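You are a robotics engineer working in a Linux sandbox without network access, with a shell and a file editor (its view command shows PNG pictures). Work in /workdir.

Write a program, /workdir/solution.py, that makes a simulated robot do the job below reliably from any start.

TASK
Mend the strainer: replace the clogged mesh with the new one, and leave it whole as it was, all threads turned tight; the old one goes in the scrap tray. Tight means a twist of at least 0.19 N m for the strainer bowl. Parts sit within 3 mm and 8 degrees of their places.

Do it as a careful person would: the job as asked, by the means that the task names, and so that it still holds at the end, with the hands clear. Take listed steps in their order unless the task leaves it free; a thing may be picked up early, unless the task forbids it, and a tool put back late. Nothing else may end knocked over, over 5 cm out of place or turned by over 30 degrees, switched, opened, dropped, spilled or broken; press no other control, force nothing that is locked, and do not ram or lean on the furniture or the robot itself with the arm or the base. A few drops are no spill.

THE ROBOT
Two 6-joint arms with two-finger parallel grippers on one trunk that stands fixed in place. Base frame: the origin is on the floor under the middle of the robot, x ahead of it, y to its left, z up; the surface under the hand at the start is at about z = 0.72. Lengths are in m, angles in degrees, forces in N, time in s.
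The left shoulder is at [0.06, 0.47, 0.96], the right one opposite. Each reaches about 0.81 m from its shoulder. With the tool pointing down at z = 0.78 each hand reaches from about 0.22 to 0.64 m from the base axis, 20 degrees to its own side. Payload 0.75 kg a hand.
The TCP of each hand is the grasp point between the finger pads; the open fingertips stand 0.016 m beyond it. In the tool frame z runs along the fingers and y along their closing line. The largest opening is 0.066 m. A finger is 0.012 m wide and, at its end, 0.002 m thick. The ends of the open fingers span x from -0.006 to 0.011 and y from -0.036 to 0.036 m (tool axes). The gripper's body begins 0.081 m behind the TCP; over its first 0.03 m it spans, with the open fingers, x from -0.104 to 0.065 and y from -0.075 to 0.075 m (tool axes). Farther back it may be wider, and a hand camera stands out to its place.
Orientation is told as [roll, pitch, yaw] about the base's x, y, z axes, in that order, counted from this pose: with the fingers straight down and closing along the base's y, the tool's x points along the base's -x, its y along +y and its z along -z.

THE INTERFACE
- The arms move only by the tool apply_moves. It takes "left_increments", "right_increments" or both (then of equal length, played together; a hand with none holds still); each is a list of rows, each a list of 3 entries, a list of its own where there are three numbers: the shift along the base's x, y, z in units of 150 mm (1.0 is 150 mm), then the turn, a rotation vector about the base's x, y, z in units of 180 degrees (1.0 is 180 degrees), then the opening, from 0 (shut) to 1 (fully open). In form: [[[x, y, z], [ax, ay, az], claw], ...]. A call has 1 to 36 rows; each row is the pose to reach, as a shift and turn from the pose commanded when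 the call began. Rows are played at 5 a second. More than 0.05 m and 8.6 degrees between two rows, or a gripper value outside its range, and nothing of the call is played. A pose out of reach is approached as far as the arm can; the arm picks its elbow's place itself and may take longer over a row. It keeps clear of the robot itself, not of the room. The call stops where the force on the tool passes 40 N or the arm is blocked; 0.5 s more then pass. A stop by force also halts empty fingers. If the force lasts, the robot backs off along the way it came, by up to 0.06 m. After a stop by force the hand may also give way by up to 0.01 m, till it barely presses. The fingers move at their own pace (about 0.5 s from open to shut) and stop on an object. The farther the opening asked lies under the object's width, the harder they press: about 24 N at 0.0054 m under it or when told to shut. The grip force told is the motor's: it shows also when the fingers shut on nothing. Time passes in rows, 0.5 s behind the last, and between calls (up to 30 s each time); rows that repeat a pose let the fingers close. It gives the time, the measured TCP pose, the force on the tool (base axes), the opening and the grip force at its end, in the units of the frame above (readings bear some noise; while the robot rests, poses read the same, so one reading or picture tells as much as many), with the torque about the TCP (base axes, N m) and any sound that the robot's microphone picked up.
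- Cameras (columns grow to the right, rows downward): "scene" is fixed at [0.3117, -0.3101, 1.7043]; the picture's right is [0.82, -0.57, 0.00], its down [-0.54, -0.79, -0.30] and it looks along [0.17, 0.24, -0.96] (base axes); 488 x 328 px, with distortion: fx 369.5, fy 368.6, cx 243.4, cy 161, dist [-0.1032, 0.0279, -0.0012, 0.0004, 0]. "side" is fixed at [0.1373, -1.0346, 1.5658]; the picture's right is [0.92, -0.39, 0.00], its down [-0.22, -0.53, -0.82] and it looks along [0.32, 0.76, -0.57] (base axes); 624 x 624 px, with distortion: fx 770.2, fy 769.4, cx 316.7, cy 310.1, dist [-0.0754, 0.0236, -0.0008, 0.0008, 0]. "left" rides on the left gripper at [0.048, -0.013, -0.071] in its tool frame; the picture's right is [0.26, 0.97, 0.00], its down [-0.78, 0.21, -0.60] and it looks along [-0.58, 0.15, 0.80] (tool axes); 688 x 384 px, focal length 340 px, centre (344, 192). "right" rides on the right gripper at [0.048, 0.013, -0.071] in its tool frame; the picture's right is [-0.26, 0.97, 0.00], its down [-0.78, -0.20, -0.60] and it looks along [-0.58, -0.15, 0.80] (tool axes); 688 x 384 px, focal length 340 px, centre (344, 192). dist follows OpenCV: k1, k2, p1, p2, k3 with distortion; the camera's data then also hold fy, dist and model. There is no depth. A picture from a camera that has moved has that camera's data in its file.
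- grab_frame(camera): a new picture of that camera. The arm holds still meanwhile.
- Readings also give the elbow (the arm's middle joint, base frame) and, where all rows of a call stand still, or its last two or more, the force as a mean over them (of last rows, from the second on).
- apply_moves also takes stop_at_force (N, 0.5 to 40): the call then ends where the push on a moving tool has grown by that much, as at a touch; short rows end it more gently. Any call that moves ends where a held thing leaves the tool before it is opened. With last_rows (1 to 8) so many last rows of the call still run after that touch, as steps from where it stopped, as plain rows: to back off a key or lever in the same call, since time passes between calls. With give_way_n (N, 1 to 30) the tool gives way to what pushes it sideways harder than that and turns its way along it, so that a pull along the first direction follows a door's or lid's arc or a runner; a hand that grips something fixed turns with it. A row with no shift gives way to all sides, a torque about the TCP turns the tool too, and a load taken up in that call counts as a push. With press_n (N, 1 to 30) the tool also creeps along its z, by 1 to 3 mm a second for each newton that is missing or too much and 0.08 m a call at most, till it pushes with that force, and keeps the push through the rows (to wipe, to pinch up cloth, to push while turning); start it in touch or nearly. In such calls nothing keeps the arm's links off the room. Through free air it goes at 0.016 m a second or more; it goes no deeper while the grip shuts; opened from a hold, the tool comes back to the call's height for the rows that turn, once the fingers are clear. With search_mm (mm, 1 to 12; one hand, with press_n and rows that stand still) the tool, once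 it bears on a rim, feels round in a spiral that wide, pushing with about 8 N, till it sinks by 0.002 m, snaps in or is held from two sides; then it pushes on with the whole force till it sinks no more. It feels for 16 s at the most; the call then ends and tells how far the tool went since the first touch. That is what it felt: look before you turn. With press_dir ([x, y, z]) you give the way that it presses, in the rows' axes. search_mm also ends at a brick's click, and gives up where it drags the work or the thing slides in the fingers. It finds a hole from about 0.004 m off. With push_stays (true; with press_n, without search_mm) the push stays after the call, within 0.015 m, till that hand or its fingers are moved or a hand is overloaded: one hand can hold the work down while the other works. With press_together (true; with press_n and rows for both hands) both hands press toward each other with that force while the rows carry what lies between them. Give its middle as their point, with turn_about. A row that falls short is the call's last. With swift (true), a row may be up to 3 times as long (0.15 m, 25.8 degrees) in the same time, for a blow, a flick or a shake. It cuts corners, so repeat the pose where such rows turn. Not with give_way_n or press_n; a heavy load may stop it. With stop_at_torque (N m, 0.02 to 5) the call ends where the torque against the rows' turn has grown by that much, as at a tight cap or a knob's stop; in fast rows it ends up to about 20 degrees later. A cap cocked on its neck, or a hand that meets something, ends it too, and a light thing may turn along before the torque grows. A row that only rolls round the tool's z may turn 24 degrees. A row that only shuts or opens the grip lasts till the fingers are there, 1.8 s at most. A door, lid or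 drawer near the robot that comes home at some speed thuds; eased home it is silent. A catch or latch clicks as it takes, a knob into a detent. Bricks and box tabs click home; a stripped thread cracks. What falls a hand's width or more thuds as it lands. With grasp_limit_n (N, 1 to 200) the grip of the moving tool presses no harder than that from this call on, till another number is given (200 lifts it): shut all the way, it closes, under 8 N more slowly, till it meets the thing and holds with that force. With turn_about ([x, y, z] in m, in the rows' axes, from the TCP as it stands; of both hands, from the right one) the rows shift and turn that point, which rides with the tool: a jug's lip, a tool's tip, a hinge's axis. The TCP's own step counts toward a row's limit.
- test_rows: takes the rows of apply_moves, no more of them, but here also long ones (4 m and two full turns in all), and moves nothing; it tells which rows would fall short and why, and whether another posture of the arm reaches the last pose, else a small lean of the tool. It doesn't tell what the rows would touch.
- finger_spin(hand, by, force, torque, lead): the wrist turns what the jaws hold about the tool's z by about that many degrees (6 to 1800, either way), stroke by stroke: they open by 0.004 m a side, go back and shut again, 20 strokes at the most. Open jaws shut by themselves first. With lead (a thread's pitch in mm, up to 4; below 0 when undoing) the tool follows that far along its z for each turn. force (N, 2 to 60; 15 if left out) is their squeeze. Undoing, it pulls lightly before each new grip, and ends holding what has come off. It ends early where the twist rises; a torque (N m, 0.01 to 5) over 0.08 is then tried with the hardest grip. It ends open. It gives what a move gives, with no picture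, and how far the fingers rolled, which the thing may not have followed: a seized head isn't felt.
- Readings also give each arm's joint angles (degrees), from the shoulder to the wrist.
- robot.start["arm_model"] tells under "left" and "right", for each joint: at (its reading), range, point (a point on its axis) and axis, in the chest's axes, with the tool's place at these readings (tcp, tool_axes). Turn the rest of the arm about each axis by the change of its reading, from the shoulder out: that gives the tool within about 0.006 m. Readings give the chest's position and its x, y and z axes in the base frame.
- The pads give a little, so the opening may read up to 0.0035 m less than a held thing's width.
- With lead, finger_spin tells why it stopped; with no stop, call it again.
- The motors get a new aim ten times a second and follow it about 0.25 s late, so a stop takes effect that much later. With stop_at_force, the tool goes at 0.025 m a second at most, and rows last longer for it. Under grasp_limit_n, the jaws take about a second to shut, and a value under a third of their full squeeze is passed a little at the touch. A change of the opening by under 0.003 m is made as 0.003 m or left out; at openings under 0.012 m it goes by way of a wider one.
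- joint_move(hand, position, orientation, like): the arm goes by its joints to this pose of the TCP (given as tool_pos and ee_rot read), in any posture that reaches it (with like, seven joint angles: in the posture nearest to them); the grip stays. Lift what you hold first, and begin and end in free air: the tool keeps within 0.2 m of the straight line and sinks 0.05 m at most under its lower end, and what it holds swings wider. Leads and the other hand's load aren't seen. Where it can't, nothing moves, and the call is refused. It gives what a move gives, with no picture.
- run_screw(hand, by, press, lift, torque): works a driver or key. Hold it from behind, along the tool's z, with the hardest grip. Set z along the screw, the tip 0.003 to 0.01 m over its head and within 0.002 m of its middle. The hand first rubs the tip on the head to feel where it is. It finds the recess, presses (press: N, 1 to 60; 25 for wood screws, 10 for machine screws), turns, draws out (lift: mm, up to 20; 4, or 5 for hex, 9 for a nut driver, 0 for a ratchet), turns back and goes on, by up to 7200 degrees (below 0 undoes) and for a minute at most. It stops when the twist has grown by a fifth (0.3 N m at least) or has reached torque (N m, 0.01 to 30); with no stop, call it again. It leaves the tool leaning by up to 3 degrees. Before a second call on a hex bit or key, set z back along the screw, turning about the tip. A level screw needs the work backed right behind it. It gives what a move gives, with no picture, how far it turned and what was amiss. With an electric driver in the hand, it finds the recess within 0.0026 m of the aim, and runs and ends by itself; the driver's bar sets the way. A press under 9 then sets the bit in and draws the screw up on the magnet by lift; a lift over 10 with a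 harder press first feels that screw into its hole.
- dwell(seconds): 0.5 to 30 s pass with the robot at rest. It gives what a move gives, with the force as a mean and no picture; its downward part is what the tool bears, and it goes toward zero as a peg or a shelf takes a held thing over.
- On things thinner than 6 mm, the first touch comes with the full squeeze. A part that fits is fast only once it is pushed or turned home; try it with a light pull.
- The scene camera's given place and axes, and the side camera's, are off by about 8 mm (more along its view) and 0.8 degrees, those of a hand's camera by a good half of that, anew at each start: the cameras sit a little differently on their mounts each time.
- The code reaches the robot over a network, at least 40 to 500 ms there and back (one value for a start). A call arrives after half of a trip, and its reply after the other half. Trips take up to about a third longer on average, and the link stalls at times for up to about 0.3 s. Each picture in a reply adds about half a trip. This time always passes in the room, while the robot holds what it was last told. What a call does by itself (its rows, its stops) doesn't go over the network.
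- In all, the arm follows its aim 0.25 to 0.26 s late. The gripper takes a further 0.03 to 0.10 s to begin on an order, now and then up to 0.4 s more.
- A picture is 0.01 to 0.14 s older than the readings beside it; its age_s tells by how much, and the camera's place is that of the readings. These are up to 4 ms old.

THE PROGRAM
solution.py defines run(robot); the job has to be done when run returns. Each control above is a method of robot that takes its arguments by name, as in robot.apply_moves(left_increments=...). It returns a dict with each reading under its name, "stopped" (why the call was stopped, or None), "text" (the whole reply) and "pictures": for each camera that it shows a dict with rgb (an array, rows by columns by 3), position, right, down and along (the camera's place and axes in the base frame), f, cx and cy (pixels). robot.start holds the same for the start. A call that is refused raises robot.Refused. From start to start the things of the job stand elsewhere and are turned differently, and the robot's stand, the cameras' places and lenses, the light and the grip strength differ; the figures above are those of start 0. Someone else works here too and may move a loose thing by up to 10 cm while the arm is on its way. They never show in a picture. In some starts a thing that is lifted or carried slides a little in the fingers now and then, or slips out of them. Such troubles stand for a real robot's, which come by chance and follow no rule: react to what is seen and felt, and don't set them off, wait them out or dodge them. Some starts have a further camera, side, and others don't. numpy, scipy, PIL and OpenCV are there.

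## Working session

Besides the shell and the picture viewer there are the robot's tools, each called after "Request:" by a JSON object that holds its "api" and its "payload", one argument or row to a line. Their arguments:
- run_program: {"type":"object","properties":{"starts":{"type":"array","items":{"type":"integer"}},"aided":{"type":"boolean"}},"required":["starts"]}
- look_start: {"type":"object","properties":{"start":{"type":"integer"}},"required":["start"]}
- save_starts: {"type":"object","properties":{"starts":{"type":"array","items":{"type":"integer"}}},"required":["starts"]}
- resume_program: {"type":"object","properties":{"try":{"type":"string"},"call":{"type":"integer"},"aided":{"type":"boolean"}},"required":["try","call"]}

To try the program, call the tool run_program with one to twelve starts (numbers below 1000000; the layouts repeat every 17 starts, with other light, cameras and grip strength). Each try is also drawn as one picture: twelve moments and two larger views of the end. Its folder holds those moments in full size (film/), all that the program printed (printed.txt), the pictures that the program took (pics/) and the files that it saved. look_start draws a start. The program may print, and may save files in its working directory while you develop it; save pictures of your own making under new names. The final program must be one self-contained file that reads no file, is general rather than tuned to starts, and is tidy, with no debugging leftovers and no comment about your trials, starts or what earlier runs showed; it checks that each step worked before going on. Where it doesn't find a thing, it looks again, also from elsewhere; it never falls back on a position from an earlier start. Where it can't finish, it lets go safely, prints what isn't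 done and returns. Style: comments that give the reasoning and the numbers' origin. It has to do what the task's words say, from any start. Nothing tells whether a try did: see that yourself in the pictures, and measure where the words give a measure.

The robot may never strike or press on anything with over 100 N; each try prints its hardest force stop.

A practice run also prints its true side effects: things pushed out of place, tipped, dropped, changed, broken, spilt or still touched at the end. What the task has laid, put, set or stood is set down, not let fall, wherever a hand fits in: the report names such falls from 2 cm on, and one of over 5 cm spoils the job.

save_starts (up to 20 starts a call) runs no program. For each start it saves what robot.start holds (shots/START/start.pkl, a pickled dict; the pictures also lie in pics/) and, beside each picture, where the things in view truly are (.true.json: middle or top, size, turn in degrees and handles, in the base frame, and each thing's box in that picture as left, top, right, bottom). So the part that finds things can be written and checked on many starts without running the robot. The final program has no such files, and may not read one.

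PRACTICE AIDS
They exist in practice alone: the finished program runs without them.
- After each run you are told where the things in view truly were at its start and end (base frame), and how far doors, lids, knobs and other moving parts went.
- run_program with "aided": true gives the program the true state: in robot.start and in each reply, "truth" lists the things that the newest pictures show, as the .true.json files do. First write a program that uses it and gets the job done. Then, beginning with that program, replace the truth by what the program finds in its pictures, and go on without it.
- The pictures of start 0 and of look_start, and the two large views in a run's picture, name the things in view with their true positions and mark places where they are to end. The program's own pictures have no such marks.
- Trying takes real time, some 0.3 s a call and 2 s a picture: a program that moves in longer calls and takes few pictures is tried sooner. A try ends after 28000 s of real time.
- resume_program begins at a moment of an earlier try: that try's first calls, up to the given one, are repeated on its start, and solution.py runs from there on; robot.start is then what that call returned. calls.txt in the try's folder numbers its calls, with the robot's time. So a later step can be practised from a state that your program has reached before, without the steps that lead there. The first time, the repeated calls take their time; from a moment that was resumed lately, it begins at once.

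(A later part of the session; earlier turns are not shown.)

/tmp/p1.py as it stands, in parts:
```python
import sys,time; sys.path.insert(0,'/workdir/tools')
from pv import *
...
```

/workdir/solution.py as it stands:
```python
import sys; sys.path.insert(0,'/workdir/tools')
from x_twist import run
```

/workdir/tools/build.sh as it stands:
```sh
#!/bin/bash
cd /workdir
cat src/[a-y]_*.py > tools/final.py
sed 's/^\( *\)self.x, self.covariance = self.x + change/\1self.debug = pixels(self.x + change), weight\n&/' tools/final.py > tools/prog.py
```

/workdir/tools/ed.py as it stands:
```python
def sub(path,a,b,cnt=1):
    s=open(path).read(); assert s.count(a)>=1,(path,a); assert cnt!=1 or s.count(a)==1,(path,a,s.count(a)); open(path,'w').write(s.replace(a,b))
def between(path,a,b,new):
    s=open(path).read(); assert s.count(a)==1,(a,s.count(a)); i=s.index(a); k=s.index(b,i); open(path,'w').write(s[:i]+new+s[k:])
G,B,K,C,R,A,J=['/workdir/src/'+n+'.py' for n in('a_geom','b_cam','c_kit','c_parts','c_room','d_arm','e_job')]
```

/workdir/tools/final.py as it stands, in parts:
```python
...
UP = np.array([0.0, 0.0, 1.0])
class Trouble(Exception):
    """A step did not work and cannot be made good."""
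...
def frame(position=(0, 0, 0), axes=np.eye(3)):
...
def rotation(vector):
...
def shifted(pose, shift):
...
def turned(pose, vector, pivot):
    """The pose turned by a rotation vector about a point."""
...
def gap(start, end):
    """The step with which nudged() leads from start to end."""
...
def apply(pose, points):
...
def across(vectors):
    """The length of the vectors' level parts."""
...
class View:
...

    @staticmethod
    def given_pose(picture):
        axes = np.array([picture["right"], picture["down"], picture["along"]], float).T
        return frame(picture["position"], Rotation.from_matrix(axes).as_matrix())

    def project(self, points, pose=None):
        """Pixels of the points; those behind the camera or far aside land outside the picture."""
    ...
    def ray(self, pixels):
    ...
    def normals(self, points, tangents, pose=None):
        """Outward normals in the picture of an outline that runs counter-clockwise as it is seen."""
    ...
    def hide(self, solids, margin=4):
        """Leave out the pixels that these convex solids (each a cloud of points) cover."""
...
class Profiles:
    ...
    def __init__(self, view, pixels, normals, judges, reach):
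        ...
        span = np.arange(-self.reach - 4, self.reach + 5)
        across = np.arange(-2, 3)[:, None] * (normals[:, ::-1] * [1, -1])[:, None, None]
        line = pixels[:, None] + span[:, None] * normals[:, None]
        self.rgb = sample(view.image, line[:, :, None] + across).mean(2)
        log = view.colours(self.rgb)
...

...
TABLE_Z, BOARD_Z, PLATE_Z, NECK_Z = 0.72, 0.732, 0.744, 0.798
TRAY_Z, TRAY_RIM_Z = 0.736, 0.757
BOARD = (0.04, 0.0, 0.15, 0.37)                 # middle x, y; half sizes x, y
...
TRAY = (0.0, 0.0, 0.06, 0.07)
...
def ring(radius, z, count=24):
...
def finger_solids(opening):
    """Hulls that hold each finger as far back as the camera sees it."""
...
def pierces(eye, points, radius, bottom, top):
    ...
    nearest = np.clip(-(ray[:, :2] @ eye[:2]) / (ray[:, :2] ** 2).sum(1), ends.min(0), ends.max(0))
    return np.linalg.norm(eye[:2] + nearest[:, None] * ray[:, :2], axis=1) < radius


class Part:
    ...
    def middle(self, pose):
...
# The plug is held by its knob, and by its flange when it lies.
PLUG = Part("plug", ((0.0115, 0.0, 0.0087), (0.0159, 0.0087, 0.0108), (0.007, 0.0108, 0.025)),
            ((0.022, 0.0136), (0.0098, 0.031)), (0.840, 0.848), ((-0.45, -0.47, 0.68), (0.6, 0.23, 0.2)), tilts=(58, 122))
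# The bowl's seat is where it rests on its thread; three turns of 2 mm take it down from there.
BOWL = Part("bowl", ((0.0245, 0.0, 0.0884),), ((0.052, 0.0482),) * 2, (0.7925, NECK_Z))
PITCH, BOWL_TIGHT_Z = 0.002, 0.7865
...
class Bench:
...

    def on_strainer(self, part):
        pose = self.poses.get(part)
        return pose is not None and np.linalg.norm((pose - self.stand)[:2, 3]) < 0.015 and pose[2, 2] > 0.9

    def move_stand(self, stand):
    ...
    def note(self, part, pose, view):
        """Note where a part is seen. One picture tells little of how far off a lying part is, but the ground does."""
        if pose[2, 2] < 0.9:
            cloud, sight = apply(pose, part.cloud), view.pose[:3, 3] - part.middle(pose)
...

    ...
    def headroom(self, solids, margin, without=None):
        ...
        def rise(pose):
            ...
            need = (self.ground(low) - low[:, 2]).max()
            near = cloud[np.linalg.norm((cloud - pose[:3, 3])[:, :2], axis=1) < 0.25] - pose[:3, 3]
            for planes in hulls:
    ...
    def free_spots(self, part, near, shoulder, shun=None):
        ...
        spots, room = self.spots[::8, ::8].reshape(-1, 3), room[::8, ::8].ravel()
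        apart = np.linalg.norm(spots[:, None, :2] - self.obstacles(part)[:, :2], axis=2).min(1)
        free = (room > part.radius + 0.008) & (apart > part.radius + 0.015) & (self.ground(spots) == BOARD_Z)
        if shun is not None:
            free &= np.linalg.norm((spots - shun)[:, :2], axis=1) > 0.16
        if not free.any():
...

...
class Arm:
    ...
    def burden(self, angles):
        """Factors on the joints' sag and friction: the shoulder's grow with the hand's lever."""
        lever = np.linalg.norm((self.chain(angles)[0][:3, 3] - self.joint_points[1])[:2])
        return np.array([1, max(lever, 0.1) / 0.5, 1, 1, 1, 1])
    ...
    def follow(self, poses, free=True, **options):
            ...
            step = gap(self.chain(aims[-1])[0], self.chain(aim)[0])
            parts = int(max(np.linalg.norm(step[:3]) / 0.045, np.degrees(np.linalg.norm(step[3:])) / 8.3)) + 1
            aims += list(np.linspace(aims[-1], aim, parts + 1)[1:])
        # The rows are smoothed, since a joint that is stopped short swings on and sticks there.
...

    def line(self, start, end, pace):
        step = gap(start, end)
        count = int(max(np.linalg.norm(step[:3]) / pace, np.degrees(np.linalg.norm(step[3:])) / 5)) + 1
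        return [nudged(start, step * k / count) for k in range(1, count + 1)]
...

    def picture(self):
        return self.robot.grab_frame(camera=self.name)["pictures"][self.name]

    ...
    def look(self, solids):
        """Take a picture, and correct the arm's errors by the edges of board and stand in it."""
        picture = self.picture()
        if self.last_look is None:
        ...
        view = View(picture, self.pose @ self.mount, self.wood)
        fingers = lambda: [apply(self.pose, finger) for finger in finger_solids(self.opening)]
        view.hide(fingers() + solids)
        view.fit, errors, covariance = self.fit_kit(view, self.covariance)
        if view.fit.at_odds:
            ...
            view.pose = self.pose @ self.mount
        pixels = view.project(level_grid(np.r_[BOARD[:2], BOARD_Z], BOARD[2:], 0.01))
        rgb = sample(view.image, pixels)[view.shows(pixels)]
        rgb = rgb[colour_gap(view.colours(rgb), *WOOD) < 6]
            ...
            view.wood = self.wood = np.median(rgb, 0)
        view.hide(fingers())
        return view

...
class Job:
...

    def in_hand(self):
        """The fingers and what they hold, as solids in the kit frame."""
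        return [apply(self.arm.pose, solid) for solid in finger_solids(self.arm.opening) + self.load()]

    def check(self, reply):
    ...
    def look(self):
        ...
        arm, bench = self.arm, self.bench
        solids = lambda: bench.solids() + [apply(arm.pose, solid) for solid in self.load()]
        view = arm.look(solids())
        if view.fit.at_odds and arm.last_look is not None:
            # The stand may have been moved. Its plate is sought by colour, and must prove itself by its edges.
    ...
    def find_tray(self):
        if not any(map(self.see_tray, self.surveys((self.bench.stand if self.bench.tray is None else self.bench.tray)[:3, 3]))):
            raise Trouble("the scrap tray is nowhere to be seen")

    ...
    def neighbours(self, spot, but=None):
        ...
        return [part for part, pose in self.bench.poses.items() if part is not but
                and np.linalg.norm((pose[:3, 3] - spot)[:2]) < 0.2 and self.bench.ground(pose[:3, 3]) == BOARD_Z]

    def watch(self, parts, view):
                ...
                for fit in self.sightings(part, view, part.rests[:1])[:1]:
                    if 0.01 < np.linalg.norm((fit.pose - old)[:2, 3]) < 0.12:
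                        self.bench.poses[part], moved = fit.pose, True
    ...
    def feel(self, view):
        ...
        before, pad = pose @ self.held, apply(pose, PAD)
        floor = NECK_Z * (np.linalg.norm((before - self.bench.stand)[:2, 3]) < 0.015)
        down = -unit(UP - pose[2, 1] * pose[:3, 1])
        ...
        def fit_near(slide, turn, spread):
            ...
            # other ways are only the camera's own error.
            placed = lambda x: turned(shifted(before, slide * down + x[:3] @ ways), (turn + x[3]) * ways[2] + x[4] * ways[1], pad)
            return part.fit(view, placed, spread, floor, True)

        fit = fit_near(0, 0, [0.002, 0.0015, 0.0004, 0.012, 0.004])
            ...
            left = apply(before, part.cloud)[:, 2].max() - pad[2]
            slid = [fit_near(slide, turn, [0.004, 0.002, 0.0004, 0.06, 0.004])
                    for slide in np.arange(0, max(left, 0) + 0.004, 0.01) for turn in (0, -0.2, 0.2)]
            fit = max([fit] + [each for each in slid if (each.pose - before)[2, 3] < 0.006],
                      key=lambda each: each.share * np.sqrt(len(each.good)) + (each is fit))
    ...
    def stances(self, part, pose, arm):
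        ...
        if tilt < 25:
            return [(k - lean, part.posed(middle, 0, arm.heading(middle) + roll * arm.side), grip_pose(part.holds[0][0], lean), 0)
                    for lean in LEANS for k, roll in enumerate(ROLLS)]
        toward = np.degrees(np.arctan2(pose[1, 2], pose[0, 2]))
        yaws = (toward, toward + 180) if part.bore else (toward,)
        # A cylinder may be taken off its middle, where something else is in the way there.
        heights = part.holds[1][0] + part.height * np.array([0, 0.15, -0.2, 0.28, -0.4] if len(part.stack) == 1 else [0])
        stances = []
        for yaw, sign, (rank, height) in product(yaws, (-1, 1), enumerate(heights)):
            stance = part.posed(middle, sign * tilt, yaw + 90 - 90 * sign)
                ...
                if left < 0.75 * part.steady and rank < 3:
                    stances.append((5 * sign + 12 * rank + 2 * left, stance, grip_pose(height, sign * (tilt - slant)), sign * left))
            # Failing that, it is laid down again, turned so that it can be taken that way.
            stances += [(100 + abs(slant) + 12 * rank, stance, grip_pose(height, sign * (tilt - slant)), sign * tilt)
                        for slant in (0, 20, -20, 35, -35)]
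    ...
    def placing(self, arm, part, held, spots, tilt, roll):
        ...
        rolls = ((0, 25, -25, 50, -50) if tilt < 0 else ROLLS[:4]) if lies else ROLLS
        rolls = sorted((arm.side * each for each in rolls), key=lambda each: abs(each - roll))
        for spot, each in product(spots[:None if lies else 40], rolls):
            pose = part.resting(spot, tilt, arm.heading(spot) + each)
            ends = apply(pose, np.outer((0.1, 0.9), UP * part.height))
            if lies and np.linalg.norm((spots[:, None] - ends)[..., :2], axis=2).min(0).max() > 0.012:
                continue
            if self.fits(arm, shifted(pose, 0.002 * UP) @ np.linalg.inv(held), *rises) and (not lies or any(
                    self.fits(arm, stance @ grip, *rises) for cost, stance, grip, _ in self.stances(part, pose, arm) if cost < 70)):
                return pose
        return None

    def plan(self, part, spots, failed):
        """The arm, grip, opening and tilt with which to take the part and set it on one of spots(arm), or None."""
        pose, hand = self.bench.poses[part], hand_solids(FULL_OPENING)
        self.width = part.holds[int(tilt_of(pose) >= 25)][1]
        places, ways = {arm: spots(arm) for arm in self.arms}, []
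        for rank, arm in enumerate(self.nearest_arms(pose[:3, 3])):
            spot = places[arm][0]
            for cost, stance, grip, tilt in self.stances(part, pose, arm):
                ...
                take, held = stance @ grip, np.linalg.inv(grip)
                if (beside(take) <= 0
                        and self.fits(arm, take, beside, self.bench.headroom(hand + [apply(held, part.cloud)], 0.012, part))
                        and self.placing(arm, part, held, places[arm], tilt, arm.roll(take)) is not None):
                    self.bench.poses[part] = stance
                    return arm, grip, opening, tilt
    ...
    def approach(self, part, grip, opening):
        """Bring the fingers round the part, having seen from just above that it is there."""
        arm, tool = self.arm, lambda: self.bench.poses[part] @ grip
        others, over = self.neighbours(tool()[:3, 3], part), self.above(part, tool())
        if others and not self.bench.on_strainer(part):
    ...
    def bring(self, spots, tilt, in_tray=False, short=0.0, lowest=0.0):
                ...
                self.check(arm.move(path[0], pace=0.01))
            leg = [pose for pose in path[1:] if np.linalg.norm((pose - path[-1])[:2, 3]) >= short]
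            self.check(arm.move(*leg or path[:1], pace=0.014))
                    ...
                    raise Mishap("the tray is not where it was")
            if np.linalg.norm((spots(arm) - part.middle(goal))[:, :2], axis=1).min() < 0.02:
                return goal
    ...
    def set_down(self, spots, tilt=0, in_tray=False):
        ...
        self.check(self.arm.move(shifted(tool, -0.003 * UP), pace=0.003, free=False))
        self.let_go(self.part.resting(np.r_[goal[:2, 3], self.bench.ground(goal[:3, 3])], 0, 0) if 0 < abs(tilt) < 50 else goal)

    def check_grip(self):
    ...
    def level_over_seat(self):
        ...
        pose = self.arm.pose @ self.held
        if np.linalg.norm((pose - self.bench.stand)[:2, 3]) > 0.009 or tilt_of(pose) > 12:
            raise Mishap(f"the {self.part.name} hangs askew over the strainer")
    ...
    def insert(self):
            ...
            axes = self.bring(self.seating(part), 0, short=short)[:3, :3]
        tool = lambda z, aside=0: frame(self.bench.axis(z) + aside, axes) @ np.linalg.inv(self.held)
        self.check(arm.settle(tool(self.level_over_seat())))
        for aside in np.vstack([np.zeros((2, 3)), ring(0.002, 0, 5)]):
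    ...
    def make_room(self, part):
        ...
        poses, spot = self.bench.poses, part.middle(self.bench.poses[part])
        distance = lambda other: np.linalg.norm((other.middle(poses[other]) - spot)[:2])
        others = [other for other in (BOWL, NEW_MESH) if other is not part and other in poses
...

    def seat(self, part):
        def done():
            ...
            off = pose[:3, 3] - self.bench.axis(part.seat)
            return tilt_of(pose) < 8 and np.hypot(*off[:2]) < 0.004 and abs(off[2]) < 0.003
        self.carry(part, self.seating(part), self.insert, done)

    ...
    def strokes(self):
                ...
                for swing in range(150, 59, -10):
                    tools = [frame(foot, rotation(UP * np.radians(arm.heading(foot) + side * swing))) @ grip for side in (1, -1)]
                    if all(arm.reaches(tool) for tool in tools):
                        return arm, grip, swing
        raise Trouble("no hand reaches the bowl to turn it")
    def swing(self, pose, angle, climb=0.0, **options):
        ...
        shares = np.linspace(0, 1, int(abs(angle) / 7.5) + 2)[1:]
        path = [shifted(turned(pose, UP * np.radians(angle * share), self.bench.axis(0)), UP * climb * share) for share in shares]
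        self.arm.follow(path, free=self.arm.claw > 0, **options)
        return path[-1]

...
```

```bash
cd /workdir; cp -r src old/src_ctx9a; cat > /tmp/t1.py <<'EOF'
import sys; sys.path.insert(0,'/workdir/tools')
from ed import *
# cam: avoid shadowing across()
sub(B,'''        across = np.arange(-2, 3)[:, None] * (normals[:, ::-1] * [1, -1])[:, None, None]
''','''        along = np.arange(-2, 3)[:, None] * (normals[:, ::-1] * [1, -1])[:, None, None]
''')
sub(B,"line[:, :, None] + across).mean(2)","line[:, :, None] + along).mean(2)")
# parts
sub(C,'''PLUG = Part("plug", ((0.0115, 0.0, 0.0087), (0.0159, 0.0087, 0.0108), (0.007, 0.0108, 0.025)),
            ((0.022, 0.0136), (0.0098, 0.031)), (0.840, 0.848), ((-0.45, -0.47, 0.68), (0.6, 0.23, 0.2)), tilts=(58, 122))
''','''PLUG = Part("plug", stack=((0.0115, 0.0, 0.0087), (0.0159, 0.0087, 0.0108), (0.007, 0.0108, 0.025)),
            holds=((0.022, 0.0136), (0.0098, 0.031)), seat=(0.840, 0.848),
            colour=((-0.45, -0.47, 0.68), (0.6, 0.23, 0.2)), tilts=(58, 122))
''')
sub(C,'''BOWL = Part("bowl", ((0.0245, 0.0, 0.0884),), ((0.052, 0.0482),) * 2, (0.7925, NECK_Z))''',
'''BOWL = Part("bowl", stack=((0.0245, 0.0, 0.0884),), holds=((0.052, 0.0482),) * 2, seat=(0.7925, NECK_Z))''')
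sub(C,"return np.linalg.norm(eye[:2] + nearest[:, None] * ray[:, :2], axis=1) < radius","return across(eye + nearest[:, None] * ray) < radius")
# room
sub(R,'''    def on_strainer(self, part):
        pose = self.poses.get(part)
        return pose is not None and np.linalg.norm((pose - self.stand)[:2, 3]) < 0.015 and pose[2, 2] > 0.9
''','''    def off_axis(self, pose):
        return across(pose[:3, 3] - self.axis(0))

    def on_strainer(self, part):
        pose = self.poses.get(part)
        return pose is not None and self.off_axis(pose) < 0.015 and pose[2, 2] > 0.9
''')
sub(R,"cloud[np.linalg.norm((cloud - pose[:3, 3])[:, :2], axis=1) < 0.25]","cloud[across(cloud - pose[:3, 3]) < 0.25]")
sub(R,"np.linalg.norm(spots[:, None, :2] - self.obstacles(part)[:, :2], axis=2).min(1)","across(spots[:, None] - self.obstacles(part)).min(1)")
sub(R,"np.linalg.norm((spots - shun)[:, :2], axis=1) > 0.16","across(spots - shun) > 0.16")
sub(R,'''        """Note where a part is seen. One picture tells little of how far off a lying part is, but the ground does."""
''','''        """Note where a part is seen. How far off a lying part is, the ground tells better than one picture."""
''')
# arm
sub(A,"np.linalg.norm((self.chain(angles)[0][:3, 3] - self.joint_points[1])[:2])","across(self.chain(angles)[0][:3, 3] - self.joint_points[1])")
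sub(A,'''        fingers = lambda: [apply(self.pose, finger) for finger in finger_solids(self.opening)]
        view.hide(fingers() + solids)
''','''        view.hide(self.fingers() + solids)
''')
sub(A,"        view.hide(fingers())\n","        view.hide(self.fingers())\n")
sub(A,'''    def picture(self):
''','''    def fingers(self):
        return [apply(self.pose, finger) for finger in finger_solids(self.opening)]

    def picture(self):
''')
sub(A,'''            parts = int(max(np.linalg.norm(step[:3]) / 0.045, np.degrees(np.linalg.norm(step[3:])) / 8.3)) + 1
''','''            # A row may be 0.05 m and 8.6 degrees long.
            parts = int(max(np.linalg.norm(step[:3]) / 0.045, np.degrees(np.linalg.norm(step[3:])) / 8.3)) + 1
''')
sub(A,'''        pixels = view.project(level_grid(np.r_[BOARD[:2], BOARD_Z], BOARD[2:], 0.01))
''','''        # The wood's colour in this picture is the white card by which all other colours are judged.
        pixels = view.project(level_grid(np.r_[BOARD[:2], BOARD_Z], BOARD[2:], 0.01))
''')
sub(A,'''    def line(self, start, end, pace):
        step = gap(start, end)
''','''    @staticmethod
    def line(start, end, pace):
        """Poses along a straight line, `pace` m and 5 degrees apart at most."""
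        step = gap(start, end)
''')
# job
sub(J,'''    def in_hand(self):
        """The fingers and what they hold, as solids in the kit frame."""
        return [apply(self.arm.pose, solid) for solid in finger_solids(self.arm.opening) + self.load()]
''','''    def in_hand(self):
        """The fingers and what they hold, as solids in the kit frame."""
        return self.arm.fingers() + [apply(self.arm.pose, solid) for solid in self.load()]
''')
sub(J,'''        solids = lambda: bench.solids() + [apply(arm.pose, solid) for solid in self.load()]
        view = arm.look(solids())
''','''        view = arm.look(bench.solids() + self.in_hand())
''')
sub(J,"            view = arm.look(solids())\n","            view = arm.look(bench.solids() + self.in_hand())\n")
sub(A,"        view.hide(self.fingers() + solids)\n","        view.hide(self.fingers() + solids)\n")
sub(J,'''        if not any(map(self.see_tray, self.surveys((self.bench.stand if self.bench.tray is None else self.bench.tray)[:3, 3]))):
''','''        near = self.bench.stand if self.bench.tray is None else self.bench.tray
        if not any(map(self.see_tray, self.surveys(near[:3, 3]))):
''')
sub(J,"np.linalg.norm((pose[:3, 3] - spot)[:2]) < 0.2","across(pose[:3, 3] - spot) < 0.2")
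sub(J,"np.linalg.norm((fit.pose - old)[:2, 3]) < 0.12","across(fit.pose[:3, 3] - old[:3, 3]) < 0.12")
sub(J,"(np.linalg.norm((before - self.bench.stand)[:2, 3]) < 0.015)","(self.bench.off_axis(before) < 0.015)")
sub(J,'''            placed = lambda x: turned(shifted(before, slide * down + x[:3] @ ways), (turn + x[3]) * ways[2] + x[4] * ways[1], pad)
            return part.fit(view, placed, spread, floor, True)
''','''            def placed(x):
                return turned(shifted(before, slide * down + x[:3] @ ways), (turn + x[3]) * ways[2] + x[4] * ways[1], pad)
            return part.fit(view, placed, spread, floor, held=True)
''')
sub(J,'''            return [(k - lean, part.posed(middle, 0, arm.heading(middle) + roll * arm.side), grip_pose(part.holds[0][0], lean), 0)
                    for lean in LEANS for k, roll in enumerate(ROLLS)]
''','''            return [(rank - lean, part.posed(middle, 0, arm.heading(middle) + roll * arm.side),
                     grip_pose(part.holds[0][0], lean), 0) for lean in LEANS for rank, roll in enumerate(ROLLS)]
''')
sub(J,'''        heights = part.holds[1][0] + part.height * np.array([0, 0.15, -0.2, 0.28, -0.4] if len(part.stack) == 1 else [0])
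        stances = []
''','''        shares = (0, 0.15, -0.2, 0.28, -0.4) if len(part.stack) == 1 else (0,)
        heights, stances = part.holds[1][0] + part.height * np.array(shares), []
''')
sub(J,'''                    stances.append((5 * sign + 12 * rank + 2 * left, stance, grip_pose(height, sign * (tilt - slant)), sign * left))
''','''                    stances.append((5 * sign + 12 * rank + 2 * left, stance,
                                    grip_pose(height, sign * (tilt - slant)), sign * left))
''')
sub(J,'''        rolls = sorted((arm.side * each for each in rolls), key=lambda each: abs(each - roll))
        for spot, each in product(spots[:None if lies else 40], rolls):
            pose = part.resting(spot, tilt, arm.heading(spot) + each)
            ends = apply(pose, np.outer((0.1, 0.9), UP * part.height))
            if lies and np.linalg.norm((spots[:, None] - ends)[..., :2], axis=2).min(0).max() > 0.012:
                continue
            if self.fits(arm, shifted(pose, 0.002 * UP) @ np.linalg.inv(held), *rises) and (not lies or any(
                    self.fits(arm, stance @ grip, *rises) for cost, stance, grip, _ in self.stances(part, pose, arm) if cost < 70)):
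                return pose
        return None
''','''        rolls = sorted((arm.side * each for each in rolls), key=lambda each: abs(each - roll))

        def has_room(pose):
            ends = apply(pose, np.outer((0.1, 0.9), UP * part.height))
            return across(spots[:, None] - ends).min(0).max() <= 0.012

        def can_be_stood_up(pose):
            return any(self.fits(arm, stance @ grip, *rises)
                       for cost, stance, grip, _ in self.stances(part, pose, arm) if cost < 70)

        for spot, each in product(spots[:None if lies else 40], rolls):
            pose = part.resting(spot, tilt, arm.heading(spot) + each)
            if ((not lies or has_room(pose))
                    and self.fits(arm, shifted(pose, 0.002 * UP) @ np.linalg.inv(held), *rises)
                    and (not lies or can_be_stood_up(pose))):
                return pose
        return None
''')
sub(J,'''                if (beside(take) <= 0
                        and self.fits(arm, take, beside, self.bench.headroom(hand + [apply(held, part.cloud)], 0.012, part))
                        and self.placing(arm, part, held, places[arm], tilt, arm.roll(take)) is not None):
''','''                if beside(take) > 0:
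                    continue
                loaded = self.bench.headroom(hand + [apply(held, part.cloud)], 0.012, part)
                if (self.fits(arm, take, beside, loaded)
                        and self.placing(arm, part, held, places[arm], tilt, arm.roll(take)) is not None):
''')
sub(J,'''        arm, tool = self.arm, lambda: self.bench.poses[part] @ grip
        others, over''','''        def tool():
            return self.bench.poses[part] @ grip

        arm = self.arm
        others, over''')
sub(J,"if np.linalg.norm((pose - path[-1])[:2, 3]) >= short]","if across(pose[:3, 3] - path[-1][:3, 3]) >= short]")
sub(J,"np.linalg.norm((spots(arm) - part.middle(goal))[:, :2], axis=1).min() < 0.02","across(spots(arm) - part.middle(goal)).min() < 0.02")
sub(J,'''        self.let_go(self.part.resting(np.r_[goal[:2, 3], self.bench.ground(goal[:3, 3])], 0, 0) if 0 < abs(tilt) < 50 else goal)
''','''        if 0 < abs(tilt) < 50:
            # Let go at such a slant, it tips onto its foot.
            goal = self.part.resting(np.r_[goal[:2, 3], self.bench.ground(goal[:3, 3])], 0, 0)
        self.let_go(goal)
''')
sub(J,"np.linalg.norm((pose - self.bench.stand)[:2, 3]) > 0.009","self.bench.off_axis(pose) > 0.009")
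sub(J,'''        tool = lambda z, aside=0: frame(self.bench.axis(z) + aside, axes) @ np.linalg.inv(self.held)
''','''
        def tool(z, aside=0):
            return frame(self.bench.axis(z) + aside, axes) @ np.linalg.inv(self.held)

''')
between(J,'''        distance = lambda other: np.linalg.norm((other.middle(poses[other]) - spot)[:2])''','''    def seat(self, part):''',
'''
        def distance(other):
            return across(other.middle(poses[other]) - spot)

        others = [other for other in (BOWL, NEW_MESH) if other is not part and other in poses
                  and not self.bench.on_strainer(other) and distance(other) < 0.14]
        if not others:
            raise Trouble(f"no hand gets at the {part.name} where it is")
        other = min(others, key=distance)
        spots = self.parking(other, poses[other][:3, 3], shun=spot)
        self.carry(other, spots, lambda: self.set_down(spots),
                   lambda: distance(other) > 0.14 and tilt_of(poses[other]) < 25)

    def park(self, part):
        """Stand a part on the board, by the strainer and on the side of the arm that reaches it best."""
        side = np.sign(self.nearest_arms(np.zeros(3))[0].shoulder[1])
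        spots = self.parking(part, self.bench.axis(0) + [0, 0.05 * side, 0])
        self.carry(part, spots, lambda: self.set_down(spots),
                   lambda: not self.bench.on_strainer(part) and tilt_of(self.bench.poses[part]) < 25)

    def scrap(self, part):
        def spots(_):
            return self.bench.tray[:3, 3] + np.vstack([TRAY_Z * UP, ring(0.015, TRAY_Z, 4)])

        self.find_tray()
        self.carry(part, spots, lambda: self.set_down(spots, in_tray=True),
                   lambda: within(TRAY, self.bench.tray, part.middle(self.bench.poses[part]), -0.012))

''')
sub(J,'''            return tilt_of(pose) < 8 and np.hypot(*off[:2]) < 0.004 and abs(off[2]) < 0.003
        self.carry''','''            # The task allows 3 mm and 8 degrees; the seat itself centres the part once it is down.
            return tilt_of(pose) < 8 and across(off) < 0.004 and abs(off[2]) < 0.003

        self.carry''')
sub(J,'''                    tools = [frame(foot, rotation(UP * np.radians(arm.heading(foot) + side * swing))) @ grip for side in (1, -1)]
                    if all(arm.reaches(tool) for tool in tools):
''','''                    ends = np.radians(arm.heading(foot) + np.array([swing, -swing]))
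                    if all(arm.reaches(frame(foot, rotation(UP * end)) @ grip) for end in ends):
''')
sub(J,'''        path = [shifted(turned(pose, UP * np.radians(angle * share), self.bench.axis(0)), UP * climb * share) for share in shares]
''','''        path = [shifted(turned(pose, UP * np.radians(angle * share), self.bench.axis(0)), UP * climb * share)
                for share in shares]
''')
EOF
python /tmp/t1.py && tools/build.sh && python -m py_compile tools/final.py && awk 'length>120 {print FILENAME": "FNR": "length}' src/*.py; python -m pyflakes tools/final.py 2>&1 | head; cat /tmp/p1.py | head -50
```

```text
src/e_job.py: 287: 122
python3.13: No module named pyflakes
import sys,time; sys.path.insert(0,'/workdir/tools')
from pv import *
P.Arm.find_mount=lambda s,p:None
class R: start=pickle.load(open('/workdir/shots/0/start.pkl','rb'))
LAY={0:(.513,-.08),1:(.413,-.03),2:(.463,-.08),3:(.413,-.13),9:(.463,-.03),10:(.463,.07)}
bare=pickle.load(open('/workdir/runs/027_start136/bare.pkl','rb'))
def job(l):
    j=P.Job(R)
    for a in j.arms: a.into_kit=P.frame([-LAY[l][0],-LAY[l][1],0])
    j.bench.tray=P.frame([.07,-.25,0]); j.bench.bare=bare.copy(); return j
def fake_carry(j,log):
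    def carry(part,spots,put,done):
        for _ in range(6):
            if done(): return
            pose=j.bench.poses[part]; lies=P.tilt_of(pose)>=25
            direct=not lies and j.plan(part,spots,[])
            places=j.parking(part,pose[:3,3] if lies else j.bench.axis(0))
            way=direct or j.plan(part,places,[])
            if not way: log.append('ROOM'); j.make_room(part); continue
            arm,grip,op,tilt=way; take=j.bench.poses.pop(part)@grip
            goal=j.placing(arm,part,np.linalg.inv(grip),(spots if direct else places)(arm),tilt,arm.roll(take))
            if 0<abs(tilt)<50: goal=part.resting(np.r_[goal[:2,3],P.BOARD_Z],0,0)
            j.bench.poses[part]=goal
            log.append('%s%s:%s%.0f/%.0f%s(%.0f,%.0f)'%('' if direct else '*',part.name[:3],arm.name[0],P.angle_between(grip[:3,2],-P.UP),arm.roll(take),(' t%.0f'%tilt if tilt else '')+(' N' if op<.065 else ''),*goal[:2,3]*1e3))
        raise P.Trouble('loop')
    j.carry=carry; j.find_tray=lambda:None
def free(j,part,pose):
    c=P.apply(pose,part.cloud); o=j.bench.obstacles(part)
    return np.linalg.norm(c[:,None,:2]-o[:,:2],axis=2).min()>.004 and (j.bench.ground(c)==j.bench.ground(part.middle(pose))).all() and P.within(P.TABLE,np.eye(4),c).all() and np.hypot(*part.middle(pose)[:2])>.05
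if __name__=='__main__':
  for l in LAY:
    j=job(l); log=[]; fake_carry(j,log); j.bench.poses[P.NEW_MESH]=P.frame([.05,.22,P.BOARD_Z]); t=time.time()
    try: j.park(P.BOWL); j.park(P.PLUG); j.scrap(P.OLD_MESH); j.seat(P.NEW_MESH); j.seat(P.PLUG); j.seat(P.BOWL)
    except P.Trouble as e: log.append('FAIL '+str(e))
    print(l,'%.1fs'%(time.time()-t),*log)
```

```bash
cd /workdir; cat > /tmp/t2.py <<'EOF'
import sys; sys.path.insert(0,'/workdir/tools')
from ed import *
sub(J,'''                return turned(shifted(before, slide * down + x[:3] @ ways), (turn + x[3]) * ways[2] + x[4] * ways[1], pad)
''','''                pose = shifted(before, slide * down + x[:3] @ ways)
                return turned(pose, (turn + x[3]) * ways[2] + x[4] * ways[1], pad)
''')
sub(J,'''                pose = shifted(before, slide * down + x[:3] @ ways)
                return turned(pose,''','''                slid = shifted(before, slide * down + x[:3] @ ways)
                return turned(slid,''')
sub(J,'''            slid = [fit_near(slide, turn, [0.004, 0.002, 0.0004, 0.06, 0.004])
                    for slide in''','''            others = [fit_near(slide, turn, [0.004, 0.002, 0.0004, 0.06, 0.004])
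                      for slide in''')
sub(J,"[each for each in slid if","[each for each in others if")
sub(A,"        view.hide(self.fingers() + solids)\n","        view.hide(solids)\n")
sub(A,'''        """Take a picture, and correct the arm's errors by the edges of board and stand in it."""
''','''        """Take a picture, and correct the arm's errors by the edges of board and stand that the solids leave."""
''')
EOF
python /tmp/t2.py && tools/build.sh && python -m py_compile tools/final.py && awk 'length>120 {print FILENAME": "FNR": "length}' src/*.py; python /tmp/p1.py 2>&1 | tail -8; cp tools/final.py solution.py
```

```text
0 0.6s bow:r12/-158(2,-130) plu:r18/-158(-62,-130) clo:r12/-158(70,-250) new:l48/153(0,0) plu:r18/-157(0,0) bow:r18/-157(0,0)
1 0.5s bow:r6/-159(2,-130) plu:r6/-159(82,-130) clo:r6/-159(70,-250) new:l18/157(0,0) plu:r6/159(0,0) bow:r6/-159(0,0)
2 0.5s bow:r6/-159(2,-130) plu:r6/-159(66,-130) clo:r6/-159(70,-250) new:l42/154(0,0) plu:r6/159(0,0) bow:r6/-159(0,0)
3 0.5s bow:r0/-160(2,-130) plu:r0/-160(82,-130) clo:r0/-160(70,-250) new:l48/152(0,0) plu:r0/160(0,0) bow:r0/-160(0,0)
9 0.5s bow:r12/-158(2,-130) plu:r18/-158(-62,-130) clo:r12/-158(70,-250) new:l30/155(0,0) plu:r18/157(0,0) bow:r12/-158(0,0)
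10 0.5s bow:l6/159(2,142) plu:l6/159(66,158) clo:r36/-156(70,-250) new:l6/128(0,0) plu:l6/-128(0,0) bow:l6/159(0,0)
```

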